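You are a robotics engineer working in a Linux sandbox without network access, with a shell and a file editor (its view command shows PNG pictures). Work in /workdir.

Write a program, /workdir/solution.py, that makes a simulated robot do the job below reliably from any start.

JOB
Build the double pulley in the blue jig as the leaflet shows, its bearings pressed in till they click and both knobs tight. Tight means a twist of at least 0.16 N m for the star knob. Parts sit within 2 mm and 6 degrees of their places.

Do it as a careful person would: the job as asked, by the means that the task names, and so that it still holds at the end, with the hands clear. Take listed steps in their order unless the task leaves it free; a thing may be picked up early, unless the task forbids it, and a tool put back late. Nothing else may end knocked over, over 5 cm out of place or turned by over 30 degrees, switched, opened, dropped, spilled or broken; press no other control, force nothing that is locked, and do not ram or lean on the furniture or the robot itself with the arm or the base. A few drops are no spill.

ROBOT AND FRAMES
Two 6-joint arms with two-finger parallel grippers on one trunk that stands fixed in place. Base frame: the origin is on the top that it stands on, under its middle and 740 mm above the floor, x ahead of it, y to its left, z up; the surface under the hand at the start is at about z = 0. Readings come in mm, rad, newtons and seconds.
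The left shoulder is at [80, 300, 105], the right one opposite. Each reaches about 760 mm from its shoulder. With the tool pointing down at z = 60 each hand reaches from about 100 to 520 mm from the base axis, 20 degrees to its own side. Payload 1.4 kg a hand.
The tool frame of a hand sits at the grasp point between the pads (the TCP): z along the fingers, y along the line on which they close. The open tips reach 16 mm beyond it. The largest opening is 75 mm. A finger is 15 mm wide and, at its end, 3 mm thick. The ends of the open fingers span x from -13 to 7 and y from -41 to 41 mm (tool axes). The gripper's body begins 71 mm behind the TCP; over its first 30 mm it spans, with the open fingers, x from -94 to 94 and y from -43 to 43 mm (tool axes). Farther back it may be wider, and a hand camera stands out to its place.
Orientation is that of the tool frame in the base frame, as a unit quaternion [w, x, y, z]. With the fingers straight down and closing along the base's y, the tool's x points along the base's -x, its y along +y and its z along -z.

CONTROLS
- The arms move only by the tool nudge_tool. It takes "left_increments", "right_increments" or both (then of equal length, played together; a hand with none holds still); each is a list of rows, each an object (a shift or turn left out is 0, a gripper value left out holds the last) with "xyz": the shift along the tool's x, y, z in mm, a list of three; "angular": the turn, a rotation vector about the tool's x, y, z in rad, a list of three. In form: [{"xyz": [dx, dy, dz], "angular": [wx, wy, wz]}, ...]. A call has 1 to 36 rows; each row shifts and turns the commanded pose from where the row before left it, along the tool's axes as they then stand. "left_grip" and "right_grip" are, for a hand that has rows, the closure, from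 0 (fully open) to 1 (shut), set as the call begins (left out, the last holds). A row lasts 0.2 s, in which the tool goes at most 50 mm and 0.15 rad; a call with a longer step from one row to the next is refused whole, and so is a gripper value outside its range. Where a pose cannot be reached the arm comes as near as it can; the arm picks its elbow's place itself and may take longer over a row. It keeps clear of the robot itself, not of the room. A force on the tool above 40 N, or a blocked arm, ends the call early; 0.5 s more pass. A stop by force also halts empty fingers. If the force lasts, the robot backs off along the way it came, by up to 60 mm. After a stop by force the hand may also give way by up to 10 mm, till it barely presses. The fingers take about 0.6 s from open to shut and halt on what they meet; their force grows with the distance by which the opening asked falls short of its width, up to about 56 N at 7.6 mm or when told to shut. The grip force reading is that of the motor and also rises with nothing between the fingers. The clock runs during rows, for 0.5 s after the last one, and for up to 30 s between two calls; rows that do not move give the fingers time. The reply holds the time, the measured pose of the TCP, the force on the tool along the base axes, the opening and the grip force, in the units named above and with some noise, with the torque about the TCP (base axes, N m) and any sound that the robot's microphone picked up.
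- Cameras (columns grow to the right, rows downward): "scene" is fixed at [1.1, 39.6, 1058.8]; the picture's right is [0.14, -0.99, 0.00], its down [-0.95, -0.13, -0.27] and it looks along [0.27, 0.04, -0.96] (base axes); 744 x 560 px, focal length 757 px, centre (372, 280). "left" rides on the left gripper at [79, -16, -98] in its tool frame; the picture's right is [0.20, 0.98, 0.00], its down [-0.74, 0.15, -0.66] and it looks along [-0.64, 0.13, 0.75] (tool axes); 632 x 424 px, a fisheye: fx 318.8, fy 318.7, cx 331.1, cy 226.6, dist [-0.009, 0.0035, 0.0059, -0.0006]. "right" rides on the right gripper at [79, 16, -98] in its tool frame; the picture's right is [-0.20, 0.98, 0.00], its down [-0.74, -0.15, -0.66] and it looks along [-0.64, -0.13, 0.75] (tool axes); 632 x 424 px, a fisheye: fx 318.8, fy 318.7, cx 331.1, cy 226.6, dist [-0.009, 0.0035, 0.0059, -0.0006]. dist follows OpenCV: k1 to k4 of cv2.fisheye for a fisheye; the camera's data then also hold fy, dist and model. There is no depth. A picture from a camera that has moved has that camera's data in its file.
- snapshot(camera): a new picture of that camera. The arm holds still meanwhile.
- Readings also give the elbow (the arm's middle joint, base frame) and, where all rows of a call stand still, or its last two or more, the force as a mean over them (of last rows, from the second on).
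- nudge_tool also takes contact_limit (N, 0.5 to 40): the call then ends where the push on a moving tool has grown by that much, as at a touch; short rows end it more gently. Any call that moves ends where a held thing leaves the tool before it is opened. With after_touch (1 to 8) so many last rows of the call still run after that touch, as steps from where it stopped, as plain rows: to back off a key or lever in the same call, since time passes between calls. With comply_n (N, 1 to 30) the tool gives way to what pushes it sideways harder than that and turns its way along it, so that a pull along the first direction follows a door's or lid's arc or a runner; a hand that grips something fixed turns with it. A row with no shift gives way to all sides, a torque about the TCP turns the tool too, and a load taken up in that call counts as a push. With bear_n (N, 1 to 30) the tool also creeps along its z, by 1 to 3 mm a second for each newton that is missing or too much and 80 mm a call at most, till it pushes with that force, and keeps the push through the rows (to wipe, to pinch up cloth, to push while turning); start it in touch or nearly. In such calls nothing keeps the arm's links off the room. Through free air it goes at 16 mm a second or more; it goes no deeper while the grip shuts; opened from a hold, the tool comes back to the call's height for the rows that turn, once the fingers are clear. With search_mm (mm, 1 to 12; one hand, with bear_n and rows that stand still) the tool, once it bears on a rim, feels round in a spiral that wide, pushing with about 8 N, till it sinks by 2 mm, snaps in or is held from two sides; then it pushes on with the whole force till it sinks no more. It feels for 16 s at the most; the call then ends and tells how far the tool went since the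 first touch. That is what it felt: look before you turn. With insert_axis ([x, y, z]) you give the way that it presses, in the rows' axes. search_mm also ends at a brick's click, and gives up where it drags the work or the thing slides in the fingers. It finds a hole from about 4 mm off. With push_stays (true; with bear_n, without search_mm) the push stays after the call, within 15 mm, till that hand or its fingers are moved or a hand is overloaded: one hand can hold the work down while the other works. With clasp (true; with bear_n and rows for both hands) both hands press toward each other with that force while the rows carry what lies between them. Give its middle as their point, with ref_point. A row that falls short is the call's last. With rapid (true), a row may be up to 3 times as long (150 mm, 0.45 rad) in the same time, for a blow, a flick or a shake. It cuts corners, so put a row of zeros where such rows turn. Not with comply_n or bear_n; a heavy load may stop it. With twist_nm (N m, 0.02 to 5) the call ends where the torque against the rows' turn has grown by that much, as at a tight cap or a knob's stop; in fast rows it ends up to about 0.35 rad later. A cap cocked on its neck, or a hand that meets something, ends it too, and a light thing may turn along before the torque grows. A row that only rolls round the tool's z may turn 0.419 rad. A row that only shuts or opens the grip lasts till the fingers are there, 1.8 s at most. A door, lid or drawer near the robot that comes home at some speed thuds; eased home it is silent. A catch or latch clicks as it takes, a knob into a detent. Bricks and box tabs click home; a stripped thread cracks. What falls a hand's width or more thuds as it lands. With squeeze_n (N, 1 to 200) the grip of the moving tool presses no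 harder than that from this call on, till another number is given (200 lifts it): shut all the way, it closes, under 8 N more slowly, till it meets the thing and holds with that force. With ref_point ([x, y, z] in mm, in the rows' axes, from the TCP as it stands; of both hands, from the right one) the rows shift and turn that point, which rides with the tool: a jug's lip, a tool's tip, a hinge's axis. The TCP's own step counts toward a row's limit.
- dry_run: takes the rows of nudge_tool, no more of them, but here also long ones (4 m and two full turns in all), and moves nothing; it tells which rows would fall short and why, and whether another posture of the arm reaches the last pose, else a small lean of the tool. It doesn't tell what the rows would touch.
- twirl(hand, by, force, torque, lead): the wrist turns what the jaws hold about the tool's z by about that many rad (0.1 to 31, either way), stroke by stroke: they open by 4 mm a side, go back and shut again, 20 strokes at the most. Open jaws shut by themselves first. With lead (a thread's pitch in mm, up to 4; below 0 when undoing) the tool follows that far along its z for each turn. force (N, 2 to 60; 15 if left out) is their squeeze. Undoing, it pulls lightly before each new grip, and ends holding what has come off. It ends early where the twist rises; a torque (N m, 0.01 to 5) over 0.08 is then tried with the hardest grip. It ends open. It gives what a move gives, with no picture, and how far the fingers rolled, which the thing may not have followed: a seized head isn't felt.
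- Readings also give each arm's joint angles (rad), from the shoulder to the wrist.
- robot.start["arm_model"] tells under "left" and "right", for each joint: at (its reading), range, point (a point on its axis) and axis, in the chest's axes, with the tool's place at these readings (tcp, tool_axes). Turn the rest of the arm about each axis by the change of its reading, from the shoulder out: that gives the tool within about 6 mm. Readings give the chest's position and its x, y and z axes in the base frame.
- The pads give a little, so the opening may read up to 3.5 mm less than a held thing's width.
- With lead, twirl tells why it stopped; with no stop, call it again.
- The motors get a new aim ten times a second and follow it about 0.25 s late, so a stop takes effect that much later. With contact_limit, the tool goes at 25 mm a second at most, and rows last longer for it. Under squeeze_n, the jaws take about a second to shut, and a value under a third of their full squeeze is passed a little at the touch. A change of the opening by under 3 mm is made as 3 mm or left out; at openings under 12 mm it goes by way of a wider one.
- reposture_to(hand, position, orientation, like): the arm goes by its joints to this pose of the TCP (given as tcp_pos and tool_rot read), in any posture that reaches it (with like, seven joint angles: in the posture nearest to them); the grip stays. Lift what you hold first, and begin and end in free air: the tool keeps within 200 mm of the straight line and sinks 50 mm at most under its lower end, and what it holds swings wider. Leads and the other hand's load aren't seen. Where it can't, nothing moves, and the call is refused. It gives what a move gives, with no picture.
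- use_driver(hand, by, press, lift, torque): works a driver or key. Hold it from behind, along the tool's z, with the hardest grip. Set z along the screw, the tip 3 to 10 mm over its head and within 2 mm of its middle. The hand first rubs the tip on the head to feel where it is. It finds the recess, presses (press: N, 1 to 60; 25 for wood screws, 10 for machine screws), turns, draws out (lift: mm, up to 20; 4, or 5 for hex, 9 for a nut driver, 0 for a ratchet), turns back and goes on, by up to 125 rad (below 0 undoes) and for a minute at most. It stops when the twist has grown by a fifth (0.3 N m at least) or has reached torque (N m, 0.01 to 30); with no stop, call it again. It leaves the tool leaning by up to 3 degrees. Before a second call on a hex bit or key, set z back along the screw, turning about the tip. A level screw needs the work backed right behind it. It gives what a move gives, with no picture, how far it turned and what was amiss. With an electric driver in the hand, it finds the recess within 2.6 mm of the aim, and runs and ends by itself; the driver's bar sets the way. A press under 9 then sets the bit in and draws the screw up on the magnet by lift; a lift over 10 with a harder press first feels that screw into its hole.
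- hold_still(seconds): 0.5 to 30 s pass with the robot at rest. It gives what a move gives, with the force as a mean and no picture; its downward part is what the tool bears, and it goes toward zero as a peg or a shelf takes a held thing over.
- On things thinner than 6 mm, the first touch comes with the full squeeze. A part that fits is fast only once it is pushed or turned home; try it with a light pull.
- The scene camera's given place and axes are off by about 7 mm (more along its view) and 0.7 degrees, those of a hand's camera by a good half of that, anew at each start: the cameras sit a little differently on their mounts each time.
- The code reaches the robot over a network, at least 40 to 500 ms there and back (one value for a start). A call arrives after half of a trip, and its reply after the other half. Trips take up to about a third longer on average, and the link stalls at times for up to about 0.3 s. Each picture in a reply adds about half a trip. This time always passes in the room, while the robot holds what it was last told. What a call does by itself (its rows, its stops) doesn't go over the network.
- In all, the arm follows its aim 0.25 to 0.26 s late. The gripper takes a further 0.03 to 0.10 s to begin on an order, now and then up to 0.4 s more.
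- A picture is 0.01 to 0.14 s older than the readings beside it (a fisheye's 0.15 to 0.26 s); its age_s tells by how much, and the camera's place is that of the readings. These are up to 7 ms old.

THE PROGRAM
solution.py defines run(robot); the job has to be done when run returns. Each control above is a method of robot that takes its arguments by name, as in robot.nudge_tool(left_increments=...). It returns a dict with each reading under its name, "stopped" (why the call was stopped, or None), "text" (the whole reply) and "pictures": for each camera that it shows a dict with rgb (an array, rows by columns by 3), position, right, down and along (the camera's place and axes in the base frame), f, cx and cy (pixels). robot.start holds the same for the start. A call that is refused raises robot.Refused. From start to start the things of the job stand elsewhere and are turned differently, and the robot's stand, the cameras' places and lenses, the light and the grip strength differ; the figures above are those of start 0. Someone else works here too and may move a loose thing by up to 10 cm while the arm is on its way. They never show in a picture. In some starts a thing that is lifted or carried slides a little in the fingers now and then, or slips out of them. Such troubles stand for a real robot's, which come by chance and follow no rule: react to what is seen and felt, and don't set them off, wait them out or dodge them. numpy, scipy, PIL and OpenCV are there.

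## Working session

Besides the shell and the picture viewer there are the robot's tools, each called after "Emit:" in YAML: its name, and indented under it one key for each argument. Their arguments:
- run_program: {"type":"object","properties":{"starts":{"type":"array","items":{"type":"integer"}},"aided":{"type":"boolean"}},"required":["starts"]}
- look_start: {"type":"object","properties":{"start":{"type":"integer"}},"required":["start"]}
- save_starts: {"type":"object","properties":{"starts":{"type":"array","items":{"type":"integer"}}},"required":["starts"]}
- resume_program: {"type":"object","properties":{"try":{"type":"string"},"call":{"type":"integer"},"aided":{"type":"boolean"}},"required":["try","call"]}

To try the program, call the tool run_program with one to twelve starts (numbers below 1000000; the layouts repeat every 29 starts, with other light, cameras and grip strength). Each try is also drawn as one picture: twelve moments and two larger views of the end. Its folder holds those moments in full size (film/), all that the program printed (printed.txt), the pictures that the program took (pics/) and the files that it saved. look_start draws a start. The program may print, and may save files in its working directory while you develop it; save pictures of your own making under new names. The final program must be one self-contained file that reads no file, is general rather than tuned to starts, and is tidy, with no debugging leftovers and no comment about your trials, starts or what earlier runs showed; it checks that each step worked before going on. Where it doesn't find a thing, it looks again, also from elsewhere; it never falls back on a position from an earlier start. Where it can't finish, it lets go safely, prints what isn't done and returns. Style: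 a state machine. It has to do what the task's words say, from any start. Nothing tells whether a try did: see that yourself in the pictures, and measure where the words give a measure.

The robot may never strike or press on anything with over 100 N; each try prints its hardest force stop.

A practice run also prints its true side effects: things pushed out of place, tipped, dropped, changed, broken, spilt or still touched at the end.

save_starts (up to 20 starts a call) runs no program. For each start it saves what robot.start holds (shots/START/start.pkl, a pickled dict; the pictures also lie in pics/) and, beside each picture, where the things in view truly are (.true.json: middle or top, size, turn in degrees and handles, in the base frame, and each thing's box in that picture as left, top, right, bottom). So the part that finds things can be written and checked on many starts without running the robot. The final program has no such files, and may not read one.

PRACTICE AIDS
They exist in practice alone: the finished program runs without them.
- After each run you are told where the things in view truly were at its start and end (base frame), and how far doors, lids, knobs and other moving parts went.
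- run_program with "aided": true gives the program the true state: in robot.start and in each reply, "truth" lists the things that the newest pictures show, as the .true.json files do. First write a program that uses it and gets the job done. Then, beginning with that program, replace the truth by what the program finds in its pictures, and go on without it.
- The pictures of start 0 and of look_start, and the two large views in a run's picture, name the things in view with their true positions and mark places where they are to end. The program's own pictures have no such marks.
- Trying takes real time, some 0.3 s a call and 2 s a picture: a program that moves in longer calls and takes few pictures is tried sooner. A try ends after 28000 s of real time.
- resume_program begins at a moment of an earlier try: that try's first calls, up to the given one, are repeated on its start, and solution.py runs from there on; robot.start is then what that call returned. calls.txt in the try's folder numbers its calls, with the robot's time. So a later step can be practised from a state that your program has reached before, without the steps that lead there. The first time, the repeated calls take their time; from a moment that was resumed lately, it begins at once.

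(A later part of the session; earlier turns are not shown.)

```bash
cd /workdir && cat src/10_geometry.py src/20_picture.py
```

```text
import numpy as np
import cv2
from scipy.spatial.transform import Rotation

# ----------------------------------------------------------------------------
# Poses and kinematics. Lengths are in mm, angles in rad, poses are 4 x 4.
# ----------------------------------------------------------------------------

SIDES = {'left': 1.0, 'right': -1.0}
DOWN = np.diag([-1.0, 1.0, -1.0])
UP = np.array([0.0, 0.0, 1.0])
JOINT_LOW = np.array([-2.5, -1.536, -1.536, -3.1, -1.536, -2.059])
JOINT_HIGH = np.array([2.5, 2.059, 1.483, -0.035, 1.536, 2.059])
LINKS = np.array([[20, 0, 0], [0, 0, 264], [245, 0, 60], [0, 0, -74], [0, 0, 0], [-44, 0, -166.3]])
AXES = (2, 1, 1, 1, 0, 2)


def spin(axis, angle):
    """Rotation matrices about a coordinate axis, for one angle or many."""
    c, s = np.cos(angle), np.sin(angle)
    i, j = (axis + 1) % 3, (axis + 2) % 3
    rot = np.zeros(np.shape(angle) + (3, 3))
    rot[..., axis, axis] = 1.0
    rot[..., i, i] = rot[..., j, j] = c
    rot[..., j, i], rot[..., i, j] = s, -s
    return rot


def from_rotvec(vec):
    return Rotation.from_rotvec(vec).as_matrix()


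def to_rotvec(rot):
    return Rotation.from_matrix(rot).as_rotvec()


def pose(place=(0.0, 0.0, 0.0), rot=np.eye(3)):
    place, rot = np.asarray(place, float), np.asarray(rot, float)
    out = np.zeros(np.broadcast_shapes(place.shape[:-1], rot.shape[:-2]) + (4, 4))
    out[..., :3, :3], out[..., :3, 3], out[..., 3, 3] = rot, place, 1.0
    return out


def flat_pose(x, y, yaw=0.0, z=0.0):
    return pose((x, y, z), spin(2, yaw))


def small_pose(six):
    """The pose for a shift and a rotation vector."""
    return pose(six[:3], from_rotvec(six[3:]))


def shifted(frame, by):
    return pose(frame[..., :3, 3] + by, frame[..., :3, :3])


def inverse(frame):
    return np.linalg.inv(frame)


def apply(frame, points):
    """Points in a frame (or in each of many frames), in its parent's axes."""
    place = frame[:3, 3] if frame.ndim == 2 else frame[..., None, :3, 3]
    return np.asarray(points, float) @ np.swapaxes(frame[..., :3, :3], -1, -2) + place


def yaw_of(frame):
    return np.arctan2(frame[1, 0], frame[0, 0])


def tool_rot(yaw, pitch=0.0):
    """Fingers down, closing level; pitch leans them away from the camera."""
    return spin(2, yaw) @ spin(1, -np.asarray(pitch)) @ DOWN


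def wrap(angle, period=2 * np.pi):
    return (angle + period / 2) % period - period / 2


def norm(vec):
    return np.linalg.norm(vec, axis=-1)


def ramp(x, low, high):
    return np.clip((x - low) / (high - low), 0.0, 1.0)


def shoulder(side):
    return np.array([60.0, 300.0 * SIDES[side], 105.0])


def chain(side, joints):
    """The joints' places and axes, and the tool's pose, by the arm's drawing."""
    joints = np.asarray(joints, float)
    place, rot = shoulder(side) + 0 * joints[..., :3], np.eye(3)
    places, axes = [], []
    for k, axis in enumerate(AXES):
        rot = rot @ spin(axis, joints[..., k])
        places.append(place)
        axes.append(rot[..., axis])
        place = place + rot @ LINKS[k]
    return np.stack(places, -2), np.stack(axes, -2), pose(place, rot @ DOWN)


def forward(side, joints):
    return chain(side, joints)[2]


def backward(side, tool):
    """The joint angles for tool poses; NaN where the arm is too short."""
    rot = tool[..., :3, :3] @ DOWN
    wrist = tool[..., :3, 3] - rot @ LINKS[5] - shoulder(side)
    swing = np.arctan2(wrist[..., 1], wrist[..., 0])
    rest = spin(2, -swing) @ rot
    lean = np.arcsin(np.clip(-rest[..., 1, 2], -1, 1))
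    slope = np.arctan2(rest[..., 0, 2], rest[..., 2, 2])
    roll = np.arctan2(rest[..., 1, 0], rest[..., 1, 1])
    out = np.hypot(wrist[..., 0], wrist[..., 1]) - 20 + 74 * np.sin(slope)
    high = wrist[..., 2] + 74 * np.cos(slope)
    upper, lower, span = 264.0, np.hypot(245, 60), np.hypot(out, high)
    cosine = (upper ** 2 + span ** 2 - lower ** 2) / (2 * upper * span)
    lift = np.arctan2(out, high) - np.arccos(np.where(np.abs(cosine) < 1, cosine, np.nan))
    fore = np.arctan2(60, 245) - np.arctan2(high - upper * np.cos(lift), out - upper * np.sin(lift))
    return np.stack([swing, lift, fore - lift, slope - fore, lean, roll], -1)


def joint_room(joints):
    """How far the joints are from their ends; below 0 out of reach."""
    room = np.minimum(joints - JOINT_LOW, JOINT_HIGH - joints)
    room[..., 2] = np.minimum(room[..., 2], joints[..., 2] + 1.1)
    return np.nan_to_num(room.min(-1), nan=-1.0)


def gravity_torques(side, joints):
    """Roughly what the arm's weight puts on each joint, in N m."""
    places, axes, tool = chain(side, joints)
    at = [places[..., k, :] for k in range(6)]
    masses = ((1.2, (at[1] + at[2]) / 2, 1), (1.0, (at[2] + at[3]) / 2, 2), (0.45, at[3], 2),
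              (0.4, at[4], 3), (0.8, at[5] + 60 * tool[..., :3, 2], 5))
    torques = np.zeros(np.shape(joints))
    for mass, centre, last in masses:
        torque = (np.cross(centre[..., None, :] - places, -9.81e-3 * mass * UP) * axes).sum(-1)
        torques[..., :last + 1] += torque[..., :last + 1]
    return torques


def least_squares(residuals, guess, rounds=6, robust=None):
    """Gauss-Newton; with robust, residuals far over that size count little."""
    x = np.array(guess, float)
    for _ in range(rounds):
        now = residuals(x)
        slopes = np.stack([(residuals(x + step) - now) / 1e-4 for step in 1e-4 * np.eye(len(x))], 1)
        weights = 1 / (1 + (now / robust) ** 2) if robust is not None else np.ones(len(now))
        weighted = slopes * weights[:, None]
        x = x - np.linalg.solve(weighted.T @ slopes + 1e-9 * np.eye(len(x)), weighted.T @ now)
    return x


# ----------------------------------------------------------------------------
# Pictures: lens, colours, and fitting outlines to edges.
# ----------------------------------------------------------------------------

class Colours:
    """How much each of some white-balanced pixels looks like each material, from 0 to 1."""

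    def __init__(self, rgb):
        lifted = rgb + 0.06
        self.value = rgb.mean(-1) / 0.89
        self.red = np.log(lifted[..., 0] / lifted[..., 1])
        self.blue = np.log(lifted[..., 2] / lifted[..., 1])

    def __getitem__(self, names):
        return np.max([getattr(self, 'is_' + name)() for name in names.split()], 0)

    def is_any(self):
        return np.ones_like(self.value)

    def is_table(self):
        green = -(self.red + self.blue) / 2
        return (ramp(green, 0.07, 0.12) * ramp(-self.red, 0.02, 0.09) * ramp(-self.blue, -0.03, 0.03)
                * ramp(-green, -0.45, -0.35) * ramp(self.value, 0.25, 0.38))

    def is_jig(self):
        return ramp(self.blue, 0.12, 0.22) * ramp(self.blue - self.red, 0.3, 0.45)

    def is_paint(self):
        return ramp(self.red, 0.35, 0.55) * ramp(self.blue + 0.2 * self.red, -0.15, 0.0)

    def is_seal(self):
        return (ramp(self.red, 0.22, 0.4) * ramp(-self.blue - 0.25 * self.red, 0.0, 0.12)
                * ramp(self.blue + 1.3 * self.red, -0.1, 0.1))

    def is_brass(self):
        return ramp(-self.blue - 1.3 * np.maximum(self.red, 0.1), 0.12, 0.3) * ramp(self.red, -0.08, 0.04)

    def is_glare(self):
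        return ramp(self.value, 1.45, 1.7) * ramp(self.red, -0.15, -0.08)

    def is_wood(self):
        return ramp(self.red, 0.06, 0.14) * ramp(-self.blue, 0.1, 0.2) * ramp(-self.red, -0.6, -0.5)

    def is_grey(self):
        green = -(self.red + self.blue) / 2
        return (ramp(-green, -0.11, -0.05) * ramp(-self.red, -0.2, -0.12) * ramp(self.blue, -0.2, -0.12)
                * ramp(self.red - self.blue, -0.42, -0.3))

    def is_black(self):
        return np.maximum(self.is_grey() * ramp(-self.value, -0.85, -0.65),
                          ramp(-self.value, -0.3, -0.2) * ramp(self.blue, -0.4, -0.25) * ramp(-self.red, -0.4, -0.25))

    def is_white(self):
        return self.is_grey() * ramp(self.value, 0.75, 1.0)

    def is_steel(self):
        return self.is_grey() * ramp(self.value, 0.3, 0.42)


class Picture:
    """A camera's picture, white-balanced on the green table, with the camera's pose."""

    def __init__(self, data):
        self.focal = np.array([data['f'], data.get('fy', data['f'])])
        self.centre = np.array([data['cx'], data['cy']])
        self.dist = data.get('dist') if data.get('model') == 'fisheye' else None
        axes = np.array([data['right'], data['down'], data['along']], float).T
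        self.pose = pose(data['position'], Rotation.from_matrix(axes).as_matrix())
        self.raw = np.asarray(data['rgb'], np.uint8)
        sparse = self.raw[::3, ::3].astype(np.float32)
        green = (sparse[..., 1] > 1.1 * sparse[..., 0]) & (sparse[..., 1] > 1.03 * sparse[..., 2]) & (sparse[..., 1] > 45)
        table = np.median(sparse[green], 0) if green.sum() > 200 else np.array([96, 120, 103])
        self.gain = (np.array([0.8, 1.0, 0.86]) / table).astype(np.float32)
        self.hidden = np.zeros(self.raw.shape[:2], np.uint8)
        self.joints = None

    def bend(self, angle):
        square = angle * angle
        k = self.dist
        return 1 + square * (k[0] + square * (k[1] + square * (k[2] + square * k[3])))

    def project(self, points, camera=None):
        """The pixels of points in the base frame."""
        camera = self.pose if camera is None else camera
        local = (np.asarray(points, float) - camera[:3, 3]) @ camera[:3, :3]
        return self.project_local(local)

    def project_local(self, local):
        if self.dist is None:
            return local[..., :2] / np.maximum(local[..., 2:], 1e-3) * self.focal + self.centre
        radius = norm(local[..., :2]) + 1e-9
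        angle = np.arctan2(radius, local[..., 2])
        return local[..., :2] * (angle * self.bend(np.minimum(angle, 1.4)) / radius)[..., None] * self.focal + self.centre

    def rays(self, pixels):
        """The directions in which pixels look, in the camera's axes."""
        flat = (np.asarray(pixels, float) - self.centre) / self.focal
        radius = norm(flat) + 1e-9
        angle = np.arctan(radius)
        if self.dist is not None:
            for _ in range(5):
                angle = radius / self.bend(angle)
        return np.concatenate([flat * (np.sin(angle) / radius)[..., None], np.cos(angle)[..., None]], -1)

    def on_level(self, pixels, height):
        """Where pixels' rays meet the level of this height."""
        rays = self.rays(pixels) @ self.pose[:3, :3].T
        return self.pose[:3, 3] + rays * (height - self.pose[2, 3]) / np.minimum(rays[..., 2:], -1e-3)

    def sample(self, image, pixels):
        grid = np.asarray(pixels, np.float32)
        count = grid[..., 0].size
        padded = np.zeros((-(-count // 512) * 512 + 512, 2), np.float32)
        padded[:count] = grid.reshape(-1, 2)
        values = cv2.remap(image, padded.reshape(-1, 512, 2), None, cv2.INTER_LINEAR, borderValue=0)
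        return values.reshape((len(padded),) + image.shape[2:])[:count].reshape(grid.shape[:-1] + image.shape[2:])

    def rgb(self, blur=0.0):
        image = self.raw.astype(np.float32) * self.gain
        return cv2.GaussianBlur(image, (0, 0), blur) if blur else image

    def open_view(self):
        """1 where the picture shows the room, 0 at its border, the lens's rim and the fingers."""
        view = 1.0 - self.hidden.astype(np.float32)
        view[[0, 1, -2, -1]] = view[:, [0, 1, -2, -1]] = 0
        if self.dist is not None:
            rows, columns = np.indices(view.shape)
            view[np.hypot(columns - self.centre[0], rows - self.centre[1]) > 338] = 0
        return view


class Outline:
    """Points on a thing's edges, each with its outward direction and the materials at both sides."""

    def __init__(self):
        self.points, self.along, self.outward = np.zeros((3, 0, 3))
        self.sides = np.zeros(0, object)

    def add(self, points, along, outward, inside, outside, keep=slice(None)):
        points = np.asarray(points, float)
        self.points = np.vstack([self.points, points[keep]])
        self.along = np.vstack([self.along, np.broadcast_to(along, points.shape)[keep]])
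        self.outward = np.vstack([self.outward, np.broadcast_to(outward, points.shape)[keep]])
        self.sides = np.concatenate([self.sides, [inside + '|' + outside] * len(points[keep])])
        return self

    def circle(self, radius, height, material, beside, hole=False, keep=None, count=48, centre=(0, 0)):
        """The rim of a disc or of a hole; keep chooses among its outward directions."""
        out = ring(1.0, 0.0, count)
        chosen = slice(None) if keep is None else keep(out)
        return self.add(radius * out + [*centre, height], np.cross(UP, out), -out if hole else out,
                        material, beside, chosen)

    def line(self, start, end, outward, material, beside, count):
        along = np.subtract(end, start) / norm(np.subtract(end, start))
        return self.add(np.linspace(start, end, count), along, outward, material, beside)


def ring(radius, height, count=24):
    angles = (np.arange(count) + 0.5) * 2 * np.pi / count
    return np.stack([radius * np.cos(angles), radius * np.sin(angles), np.full(count, float(height))], 1)


def find_edges(picture, image, view, outline, local, reach, gap):
    """For an outline at a pose in the camera's frame: the nearest fitting edges, their normals, and which were found."""
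    pixels = picture.project_local(apply(local, outline.points))
    along = picture.project_local(apply(local, outline.points + 0.1 * outline.along)) - pixels
    outward = picture.project_local(apply(local, outline.points + 0.1 * outline.outward)) - pixels
    along /= norm(along)[:, None] + 1e-12
    normals = along[:, ::-1] * [1, -1]
    normals *= np.where((normals * outward).sum(1) < 0, -1, 1)[:, None]
    pad = int(2 * gap)
    steps = np.arange(-int(2 * reach) - pad - 1, int(2 * reach) + pad + 2) / 2
    line = pixels[:, None] + normals[:, None] * steps[None, :, None]
    profile = np.mean([picture.sample(image, line + k * along[:, None]) for k in (-1.5, -0.5, 0.5, 1.5)], 0)
    shown = picture.sample(view, line) > 0.99
    colours = Colours(profile)
    contrast = np.zeros(profile.shape[:2])
    for sides in set(outline.sides):
        inside, outside = sides.split('|')
        rows = outline.sides == sides
        material, value = colours[inside][rows], colours.value[rows] + 0.05
        lighter = np.roll(value, -pad, 1) / np.roll(value, pad, 1)
        if outside == 'other':
            beside = 1 - 0.9 * np.roll(material, -pad, 1)
        elif outside in ('lighter', 'darker'):
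            beside = ramp(lighter if outside == 'lighter' else 1 / lighter, 1.05, 1.3)
        else:
            beside = np.roll(colours[outside][rows], -pad, 1)
        contrast[rows] = np.roll(material, pad, 1) * beside
    contrast *= np.roll(shown, pad, 1) & np.roll(shown, -pad, 1)
    contrast[:, :pad + 1] = contrast[:, -pad - 1:] = 0
    step = np.roll(profile, -pad, 1) - np.roll(profile, pad, 1)
    slope = np.roll(profile, -1, 1) - np.roll(profile, 1, 1)
    strength = np.maximum((slope * step).sum(-1) / (norm(step) + 1e-6), 0)
    score = contrast * strength * np.exp(-0.5 * (steps / (1.2 * reach)) ** 2)
    best = np.clip(score.argmax(1), 3, len(steps) - 4)
    rows = np.arange(len(best))
    found = (contrast[rows, best] > 0.2) & (strength[rows, best] > 0.012)
    near = strength[rows[:, None], best[:, None] + np.arange(-3, 4)] ** 3 + 1e-15
    offsets = steps[best] + 0.5 * (near @ np.arange(-3, 4)) / near.sum(1)
    return pixels + normals * offsets[:, None], normals, found, shown[:, len(steps) // 2]


class Fit:
    """An outline fitted to a picture. place(x) is its pose in the camera's frame; x stays near 0 by spread."""

    def __init__(self, picture, outline, place, spread, reaches, gap=2.0, guess=None):
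        image, view = picture.rgb(), picture.open_view()
        spread = np.asarray(spread, float)
        self.x = np.zeros(len(spread)) if guess is None else guess
        for reach in reaches:
            edges, normals, found, shown = find_edges(picture, image, view, outline, place(self.x), reach, gap)
            noise = max(0.4, reach / 6)

            def residuals(x):
                pixels = picture.project_local(apply(place(x), outline.points[found]))
                misses = ((pixels - edges[found]) * normals[found]).sum(1)
                return np.concatenate([misses / noise, 2 * x / spread])

            robust = np.concatenate([np.full(found.sum(), 1.2), np.full(len(spread), 6.0)])
            self.x = least_squares(residuals, self.x, 4, robust)
        self.local = place(self.x)
        self.pose = picture.pose @ self.local
        self.misses = ((picture.project_local(apply(self.local, outline.points)) - edges) * normals).sum(1)
        self.good = found & (np.abs(self.misses) < 1.0)
        self.share = self.good.sum() / max(shown.sum(), 0.5 * len(shown))
        self.merit = (found * np.exp(-(self.misses / 0.8) ** 2)).sum() / max(shown.sum(), 0.5 * len(shown))
        self.edges, self.outline = edges, outline
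```

```bash
cd /workdir && cat src/25_fingers.py src/27_plan.py src/30_jig.py src/35_parts.py
```

```text
# ----------------------------------------------------------------------------
# The fingers, as the hand's camera sees them. The hand's frame has the tool's
# axes; the fingertips' ends lie TIP beyond its origin.
# ----------------------------------------------------------------------------

TIP = 16.0
PAD_HALF = 6.4
FINGER = {'tip': (6.4, -0.1, 16), 'tip back': (6.4, 2.8, 16), 'far tip': (-6.4, -0.1, 15.5), 'knee': (6.4, 7.6, -11),
          'back': (6.5, 24.9, -53), 'root back': (6.5, 26, -80), 'root': (6.4, 3.5, -80),
          'far root': (-52, 2, -80), 'far': (-52, 1.9, -37)}


def finger_corners(sign, opening):
    return {name: (np.array(corner) + [0, opening / 2, 0]) * [1, sign, 1] for name, corner in FINGER.items()}


def fit_fingers(picture, mount, opening):
    """The open fingers in a picture; mount is the camera's rough pose in the hand's frame."""
    outline = Outline()
    for sign in (-1, 1):
        corners = finger_corners(sign, opening)
        for start, end, first, last, outward, count in (
                ('tip back', 'knee', 0.12, 0.88, (0, sign, 0), 10), ('knee', 'back', 0.1, 0.7, (0, sign, 0), 10),
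                ('far tip', 'far', 0.06, 0.7, (0, -sign, 0), 12), ('tip', 'far tip', 0.3, 0.8, UP, 4)):
            span = corners[end] - corners[start]
            outline.line(corners[start] + first * span, corners[start] + last * span, outward, 'black', 'other', count)
    start = inverse(mount)
    return Fit(picture, outline, lambda x: start @ pose(x), [5.0] * 3, (30, 14, 6, 3), 2.5)


def hide_fingers(picture, mount, opening):
    picture.hidden[int(0.84 * len(picture.hidden)):] = 1
    for sign in (-1, 1):
        corners = finger_corners(sign, opening)
        for face in (('tip', 'tip back', 'knee', 'back', 'root back', 'root'), ('tip', 'far tip', 'far', 'far root', 'root')):
            rim = np.vstack([np.linspace(corners[a], corners[b], 6) for a, b in zip(face, face[1:] + face[:1])])
            polygon = [np.round(picture.project(rim, mount)).astype(np.int32)]
            cv2.fillPoly(picture.hidden, polygon, 1)
            cv2.polylines(picture.hidden, polygon, True, 1, 4)


class Plan:
    """A picture as a map of the table: what materials it shows over each cell, at any height."""

    def __init__(self, picture, low, high, cell):
        self.picture, self.cell = picture, cell
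        self.cells = self.grid(low, high, cell)
        self.colours, self.view = Colours(picture.rgb(0.8)), picture.open_view()
        self.materials, self.levels = {}, {}

    @staticmethod
    def grid(low, high, cell):
        return np.stack(np.meshgrid(*[np.arange(a, b, cell) for a, b in zip(low, high)], indexing='ij'), -1)

    def level(self, height):
        if height not in self.levels:
            points = np.dstack([self.cells, np.full(self.cells.shape[:2], height)])
            pixels = self.picture.project(points).astype(np.float32)
            self.levels[height] = pixels, cv2.remap(self.view, pixels, None, cv2.INTER_LINEAR)
        return self.levels[height]

    def layer(self, material, height, unseen):
        """How much each cell shows the material; cells out of view get the value unseen."""
        if material not in self.materials:
            self.materials[material] = self.colours[material].astype(np.float32)
        pixels, seen = self.level(height)
        return cv2.remap(self.materials[material], pixels, None, cv2.INTER_LINEAR) * seen + unseen * (1 - seen)

    def mean(self, layer, reach, shape):
        """For each cell, the layer's mean over the offsets (x, y) at which shape holds."""
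        steps = np.arange(-np.ceil(reach / self.cell), np.ceil(reach / self.cell) + 1) * self.cell
        kernel = shape(*np.meshgrid(steps, steps, indexing='ij')).astype(np.float32)
        return cv2.filter2D(layer, -1, kernel / kernel.sum(), borderType=cv2.BORDER_REPLICATE)

    def ring(self, material, height, inner, outer, unseen=0.3):
        return self.mean(self.layer(material, height, unseen), outer,
                         lambda x, y: (np.hypot(x, y) >= inner) & (np.hypot(x, y) <= outer))

    def slabs(self, material, height, half, margin, yaws):
        """For each yaw and cell, how well a box of the material, with none of it around, fits there."""
        layer, scores = self.layer(material, height, 0.35), []
        for yaw in yaws:
            def beyond(x, y):
                return np.maximum(np.abs(x * np.cos(yaw) + y * np.sin(yaw)) - half[0],
                                  np.abs(y * np.cos(yaw) - x * np.sin(yaw)) - half[1])
            reach = norm(half) + 1.5 * margin
            inside = self.mean(layer, reach, lambda x, y: beyond(x, y) < 0)
            around = self.mean(layer, reach, lambda x, y: (beyond(x, y) > 2) & (beyond(x, y) < margin))
            scores.append(inside * (1 - around))
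        return np.array(scores)

    def peaks(self, score, least, apart, most=4):
        """The best cells of a score: its value, the place and the index."""
        score, found = score.copy(), []
        while len(found) < most and score.max() > least:
            index = np.unravel_index(score.argmax(), score.shape)
            found.append((float(score[index]), self.cells[index], index))
            score[norm(self.cells - self.cells[index]) < apart] = 0
        return found


# ----------------------------------------------------------------------------
# The jig. Its frame lies on the table under its middle, x away from the robot.
# ----------------------------------------------------------------------------

JIG_HALF = np.array([41.95, 100.0])
JIG_TOP = 8.1
COLLAR_TOP = 14.4
AXLES = np.array([[0.0, 40.0, 0.0], [0.0, -40.0, 0.0]])
JIG_CORNERS = np.array([[x * JIG_HALF[0], y * JIG_HALF[1], JIG_TOP] for x, y in ((1, 1), (-1, 1), (-1, -1), (1, -1))])
HEX_FLATS = ring(1.0, 0.0, 6)


def jig_outline(eye, inner_edges, collars):
    """The jig's edges as seen from a point in its frame; the first 96 points are its silhouette, side by side."""
    outline, facing = Outline(), []
    for start, end in zip(JIG_CORNERS, np.roll(JIG_CORNERS, -1, 0)):
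        along = (end - start) / norm(end - start)
        outward = np.cross(along, UP)
        slope = (eye - start) @ outward / eye[2]
        drop = JIG_TOP * UP * (slope > 0)
        outline.line(start + 4 * along - drop, end - 4 * along - drop, outward, 'jig', 'table', 24)
        if slope > 0.3 and inner_edges:
            facing.append((start + 4 * along - 0.1 * outward, end - 4 * along - 0.1 * outward, outward, 16))
    for axle in AXLES if collars else ():
        for outward in HEX_FLATS:
            middle, along = axle + 15.0 * outward + COLLAR_TOP * UP, 5 * np.cross(UP, outward)
            if (eye - middle) @ outward > 0.35 * eye[2]:
                facing.append((middle - along, middle + along, outward, 5))
    for start, end, outward, count in facing:
        outline.line(start, end, outward, 'jig', 'darker', count)
    return outline


def fit_jig(picture, jig, shift, turn, reaches, collars=True):
    """The jig in a picture, if it may be so far off its pose."""
    start = inverse(picture.pose) @ jig
    eye, spread = apply(inverse(jig), picture.pose[:3, 3]), [shift] * 3 + [turn] * 3
    fit = Fit(picture, jig_outline(eye, False, False), lambda x: start @ small_pose(x), spread, reaches, 2.5)
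    outline = jig_outline(inverse(fit.local)[:3, 3], True, collars)
    fit = Fit(picture, outline, lambda x: start @ small_pose(x), spread, (2, 2), 1.5, fit.x)
    fit.sides = fit.good[:96].reshape(4, 24).sum(1)
    return fit


def find_jig(picture):
    """The jig's fit in a picture from a roughly known place, or None."""
    plan = Plan(picture, (60, -400), (620, 400), 5.0)
    yaws = np.radians(np.arange(-90, 90, 7.5))
    scores = plan.slabs('jig', JIG_TOP, JIG_HALF, 20, yaws) * ramp(plan.ring('table', 0, 60, 125, 0.6), 0.1, 0.6)
    for _, place, index in plan.peaks(scores.max(0), 0.35, 100, 2):
        jig = flat_pose(*place, yaws[scores[(slice(None), *index)].argmax()])
        fit = fit_jig(picture, jig, 12, 0.06, (20, 12, 7, 4))
        if fit.sides.min() >= 6 and fit.sides.sum() >= 50 and fit.pose[2, 2] > 0.98 and abs(fit.pose[2, 3]) < 50:
            return fit
    return None


# ----------------------------------------------------------------------------
# The parts. A part's frame lies in the middle of its underside, z up.
# ----------------------------------------------------------------------------

class Kind:
    """A kind of part: its measures, how it shows on a map of the table, and its edges."""

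    name = ''
    radius = height = 0.0
    rests_at = 0.0
    period = None
    least_score = 0.25
    least_share = 0.55

    def score(self, plan):
        """For each cell, how much the map looks like this part standing there."""
        raise NotImplementedError

    def outline(self, eye):
        """The part's edges as seen from a point in its frame."""
        raise NotImplementedError

    def underside(self):
        return ring(self.radius, 0.0, 8)

    def guesses(self, plan):
        return [(score, flat_pose(*place, 0.0, self.rests_at))
                for score, place, _ in plan.peaks(self.score(plan), self.least_score, 1.5 * self.radius)]

    def fit(self, picture, part, spread, reaches, pivot=None):
        """The part in a picture, if it may be off its pose by spread: shifts and turns in the pivot's axes."""
        pivot, spread = part if pivot is None else pivot, np.array(spread, float)
        before, after = inverse(picture.pose) @ pivot, inverse(pivot) @ part
        free = np.eye(6)[(spread > 0) & ((np.arange(6) < 5) | (self.period is not None))]
        outline = self.outline(inverse(before @ after)[:3, 3])
        return Fit(picture, outline, lambda x: before @ small_pose(x @ free) @ after, free @ spread, reaches, 1.5)

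    def grip(self, yaw, pitch):
        """The hand's poses in the part's frame when it grips the part."""
        rot, sine, cosine = tool_rot(yaw, pitch), np.sin(pitch), np.cos(pitch)
        corner_level = self.tip_level + 2 * PAD_HALF * np.maximum(-sine, 0)
        rise = self.touch_level - corner_level
        inset = np.minimum(PAD_HALF, 0.5 * rise / np.maximum(sine * cosine, 1e-3) + PAD_HALF * (pitch <= 0))
        ahead = rise * sine / cosine - inset
        corner = np.stack([ahead * np.cos(yaw), ahead * np.sin(yaw), corner_level], -1)
        return pose(corner - rot @ [PAD_HALF, 0, TIP], rot)


def facing(eye, least):
    """Chooses the outward directions that point toward an eye by more than least."""
    return lambda out: out[:, :2] @ eye[:2] > least * norm(eye[:2])


def averted(eye, least):
    return facing(-eye, least)


class Bolt(Kind):
    name, radius, height, period = 'axle bolt', 10.0, 51.0, np.pi / 3
    tip_level, touch_level, width, gape, seat = 17.0, 24.0, 10.0, 30.0, JIG_TOP
    least_score, least_share = 0.25, 0.6

    def score(self, plan):
        head = ramp(plan.ring('steel', 6.4, 5, 8.5), 0.15, 0.7) * plan.ring('table', 3, 14, 19, 0.6)
        return head * plan.ring('grey black', 45, 0, 4) * (1 - 0.7 * plan.ring('grey black', 47, 10.5, 13.5))

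    def outline(self, eye):
        outline = Outline()
        for outward in HEX_FLATS:
            if outward @ eye > -0.85 * norm(eye[:2]) or norm(eye[:2]) < 0.05 * eye[2]:
                middle, along = 8.5 * outward + 6.2 * UP, 3.4 * np.cross(UP, outward)
                outline.line(middle - along, middle + along, outward, 'steel', 'other', 5)
        across = np.cross(UP, eye) / norm(eye[:2])
        for outward in (across, -across):
            outline.line(4.9 * outward + 38 * UP, 4.9 * outward + 49 * UP, outward, 'grey black', 'other', 6)
        return outline.circle(4.4, 50.8, 'grey black', 'other', keep=averted(eye, 0.4), count=20)


class Plate(Kind):
    name, radius, height, rests_at, period = 'side plate', 67.0, 3.0, 16.0, 2 * np.pi
    tip_level, touch_level, width, gape, seat = -2.0, 1.5, 55.6, 72.0, 14.5
    least_score = 0.5
    holes = np.array([[40.0, 0, 0], [-40.0, 0, 0]])
    shape = np.array([27.8, 67.8, 67.8, 14.0, 5.4])

    def underside(self):
        return np.array([(x, y, 0.0) for x in (-66, -33, 0, 33, 66) for y in (-26, 26)])

    def guesses(self, plan):
        coarse = Plan(plan.picture, plan.cells[0, 0], plan.cells[-1, -1], 5.0)
        yaws = np.radians(np.arange(-180, 0, 7.5))
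        scores = coarse.slabs('paint', 19, (64, 27), 12, yaws)
        return [(score, flat_pose(*place, yaws[scores[(slice(None), *index)].argmax()] + turn, self.rests_at))
                for score, place, index in coarse.peaks(scores.max(0), self.least_score, 55, 3) for turn in (0, np.pi)]

    def outline(self, eye):
        half, nose, tail, corner, hole = self.shape
        edge = Outline().circle(half, 3, 'paint', 'other', keep=lambda out: out[:, 0] > 0, count=32, centre=(nose - half, 0))
        edge.line((-tail, corner - half + 2, 3), (-tail, half - corner - 2, 3), (-1, 0, 0), 'paint', 'other', 5)
        for sign in (-1, 1):
            edge.line((corner - tail, sign * half, 3), (nose - half, sign * half, 3), (0, sign, 0), 'paint', 'other', 16)
            edge.circle(corner, 3, 'paint', 'other', keep=lambda out: (out[:, 0] < 0) & (sign * out[:, 1] > 0),
                        count=24, centre=(corner - tail, sign * (half - corner)))
        edge.points[((eye - edge.points) * edge.outward).sum(1) > 0, 2] = 0
        for centre in self.holes:
            edge.circle(hole, 3, 'paint', 'other', True, facing(eye - centre, 0.0), 16, centre[:2])
        return edge


class Bush(Kind):
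    name, radius, height = 'flanged bush', 13.0, 9.0
    tip_level, touch_level, width, gape, seat = 3.5, 7.0, 15.0, 32.0, 17.5
    shape = np.array([13.0, 2.5, 5.4, 8.5])

    def score(self, plan):
        flange = plan.ring('brass', 2, 8, 12) + 0.6 * plan.ring('glare', 2, 8, 12) * ramp(plan.ring('brass', 5, 0, 14), 0, 0.1)
        return flange * plan.ring('table', 0, 17, 22, 0.6)

    def outline(self, eye):
        rim, flange, hole, top = self.shape
        outline = Outline().circle(rim, 0, 'brass glare', 'other', keep=facing(eye, 0))
        outline.circle(rim, flange, 'brass glare', 'other', keep=lambda out: averted(eye, 0)(out) & ~averted(eye, 0.85)(out))
        return outline.circle(hole, top, 'brass glare', 'darker', True, count=16)


class Wheel(Kind):
    name, radius, height = 'pulley wheel', 29.0, 16.0
    tip_level, touch_level, width, gape, seat = 1.5, 9.0, 58.0, 75.0, 20.0
    least_score = 0.45
    shape = np.array([29.0, 16.0, 29.0, 1.0])

    def score(self, plan):
        return plan.ring('black', 16, 17, 27) * plan.ring('table', 8, 37, 44, 0.6)

    def outline(self, eye):
        rim, top, lower_rim, bottom = self.shape
        outline = Outline().circle(rim, top, 'black', 'other', keep=averted(eye, 0.05), count=64)
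        return outline.circle(lower_rim, bottom, 'black', 'other', keep=facing(eye, 0.15), count=64)


class Bearing(Kind):
    name, radius, height = 'ball bearing', 14.5, 10.0
    tip_level, touch_level, width, gape, seat = 3.5, 7.5, 29.0, 45.0, 34.0
    shape = np.array([12.35, 8.0])

    def score(self, plan):
        return (plan.ring('seal', 10, 8.5, 12) * (1 - plan.ring('seal', 10, 0, 6)) * (1 - plan.ring('seal wood', 10, 15, 19))
                * ramp(plan.ring('table', 5, 21, 26, 0.6), 0.1, 0.6))

    def outline(self, eye):
        return Outline().circle(self.shape[0], 10, 'seal', 'other', count=40).circle(self.shape[1], 10, 'seal', 'other', True, count=28)


class Spacer(Kind):
    name, radius, height = 'spacer', 10.0, 8.0
    tip_level, touch_level, width, gape, seat = 2.0, 6.0, 20.0, 36.0, 36.0
    shape = np.array([10.0, 5.3])

    def score(self, plan):
        return plan.ring('white', 8, 6, 9.5) * (1 - 0.9 * plan.ring('white', 8, 0, 3.5)) * plan.ring('table', 4, 16, 21, 0.6)

    def outline(self, eye):
        return Outline().circle(self.shape[0], 8, 'white', 'darker', count=36).circle(self.shape[1], 8, 'white', 'darker', True, count=24)


class Washer(Kind):
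    name, radius, height, rests_at = 'washer', 13.5, 2.5, 16.0
    tip_level, touch_level, width, gape, seat = -2.0, 1.3, 27.0, 42.0, 47.0
    shape = np.array([13.4, 5.4])

    def score(self, plan):
        return (plan.ring('steel glare', 18.5, 7.5, 12.5) * plan.ring('wood table', 12, 18, 22, 0.6)
                * ramp(plan.ring('wood', 8, 16, 26), 0.05, 0.3))

    def outline(self, eye):
        outline = Outline().circle(self.shape[0], 2.5, 'steel glare', 'other', count=40)
        return outline.circle(self.shape[1], 2.5, 'steel glare', 'other', True, count=20)


class Knob(Kind):
    name, radius, height, period = 'star knob', 19.0, 21.0, 2 * np.pi / 5
    tip_level, touch_level, width, gape, seat = 8.0, 15.0, 35.0, 52.0, 58.0
    shape = np.array([8.8, 6.0, 20.5, 18.4, 20.0, 8.0, 3.8])

    def score(self, plan):
        return (ramp(plan.ring('brass glare', 21, 5.5, 8.5), 0.05, 0.5) * plan.ring('black', 17, 10.5, 14)
                * plan.ring('table', 10, 26, 32, 0.6))

    def outline(self, eye):
        insert, hole, top, lobe, high, low, tip = self.shape
        outline = Outline().circle(insert, top, 'brass glare', 'darker', count=28).circle(hole, top, 'brass glare', 'darker', True, count=16)
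        for out in ring(1.0, 0.0, 5):
            for keep, level in ((averted(eye, 0.1), high), (facing(eye, 0.1), low)):
                outline.circle(tip, level, 'black', 'other', keep=lambda normals: keep(normals) & (normals @ out > 0.4),
                               count=20, centre=(lobe - tip) * out[:2])
        return outline


BOLT, PLATE, BUSH, WHEEL, BEARING, SPACER, WASHER, KNOB = KINDS = (
    Bolt(), Plate(), Bush(), Wheel(), Bearing(), Spacer(), Washer(), Knob())


def settle(picture, kind, guess, reaches=(6, 3, 2)):
    """The best fit of a part that stands about at a guessed pose, whichever way it is turned."""
    turns = np.arange(-1, 2) * kind.period / 3 if kind in (BOLT, KNOB) else [0.0]
    fits = [kind.fit(picture, guess @ flat_pose(0, 0, turn), (5, 5, 0.5, 0, 0, 0.5), reaches) for turn in turns]
    return max(fits, key=lambda fit: fit.merit)


def find_parts(picture, kinds, middle, reach):
    """The parts that a picture shows within reach of a point: their kinds, scores and fits."""
    plan, found = Plan(picture, middle[:2] - reach, middle[:2] + reach, 2.0), []
    for kind in kinds:
        fits = [(score, settle(picture, kind, guess, (12, 6, 3, 2) if kind is PLATE else (5, 2)))
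                for score, guess in kind.guesses(plan)]
        for score, fit in sorted(fits, key=lambda pair: -pair[1].merit):
            if all(other is not kind or norm(fit.pose[:2, 3] - known.pose[:2, 3]) > 20 for other, _, known in found):
                found.append((kind, score, fit))
    return found
```

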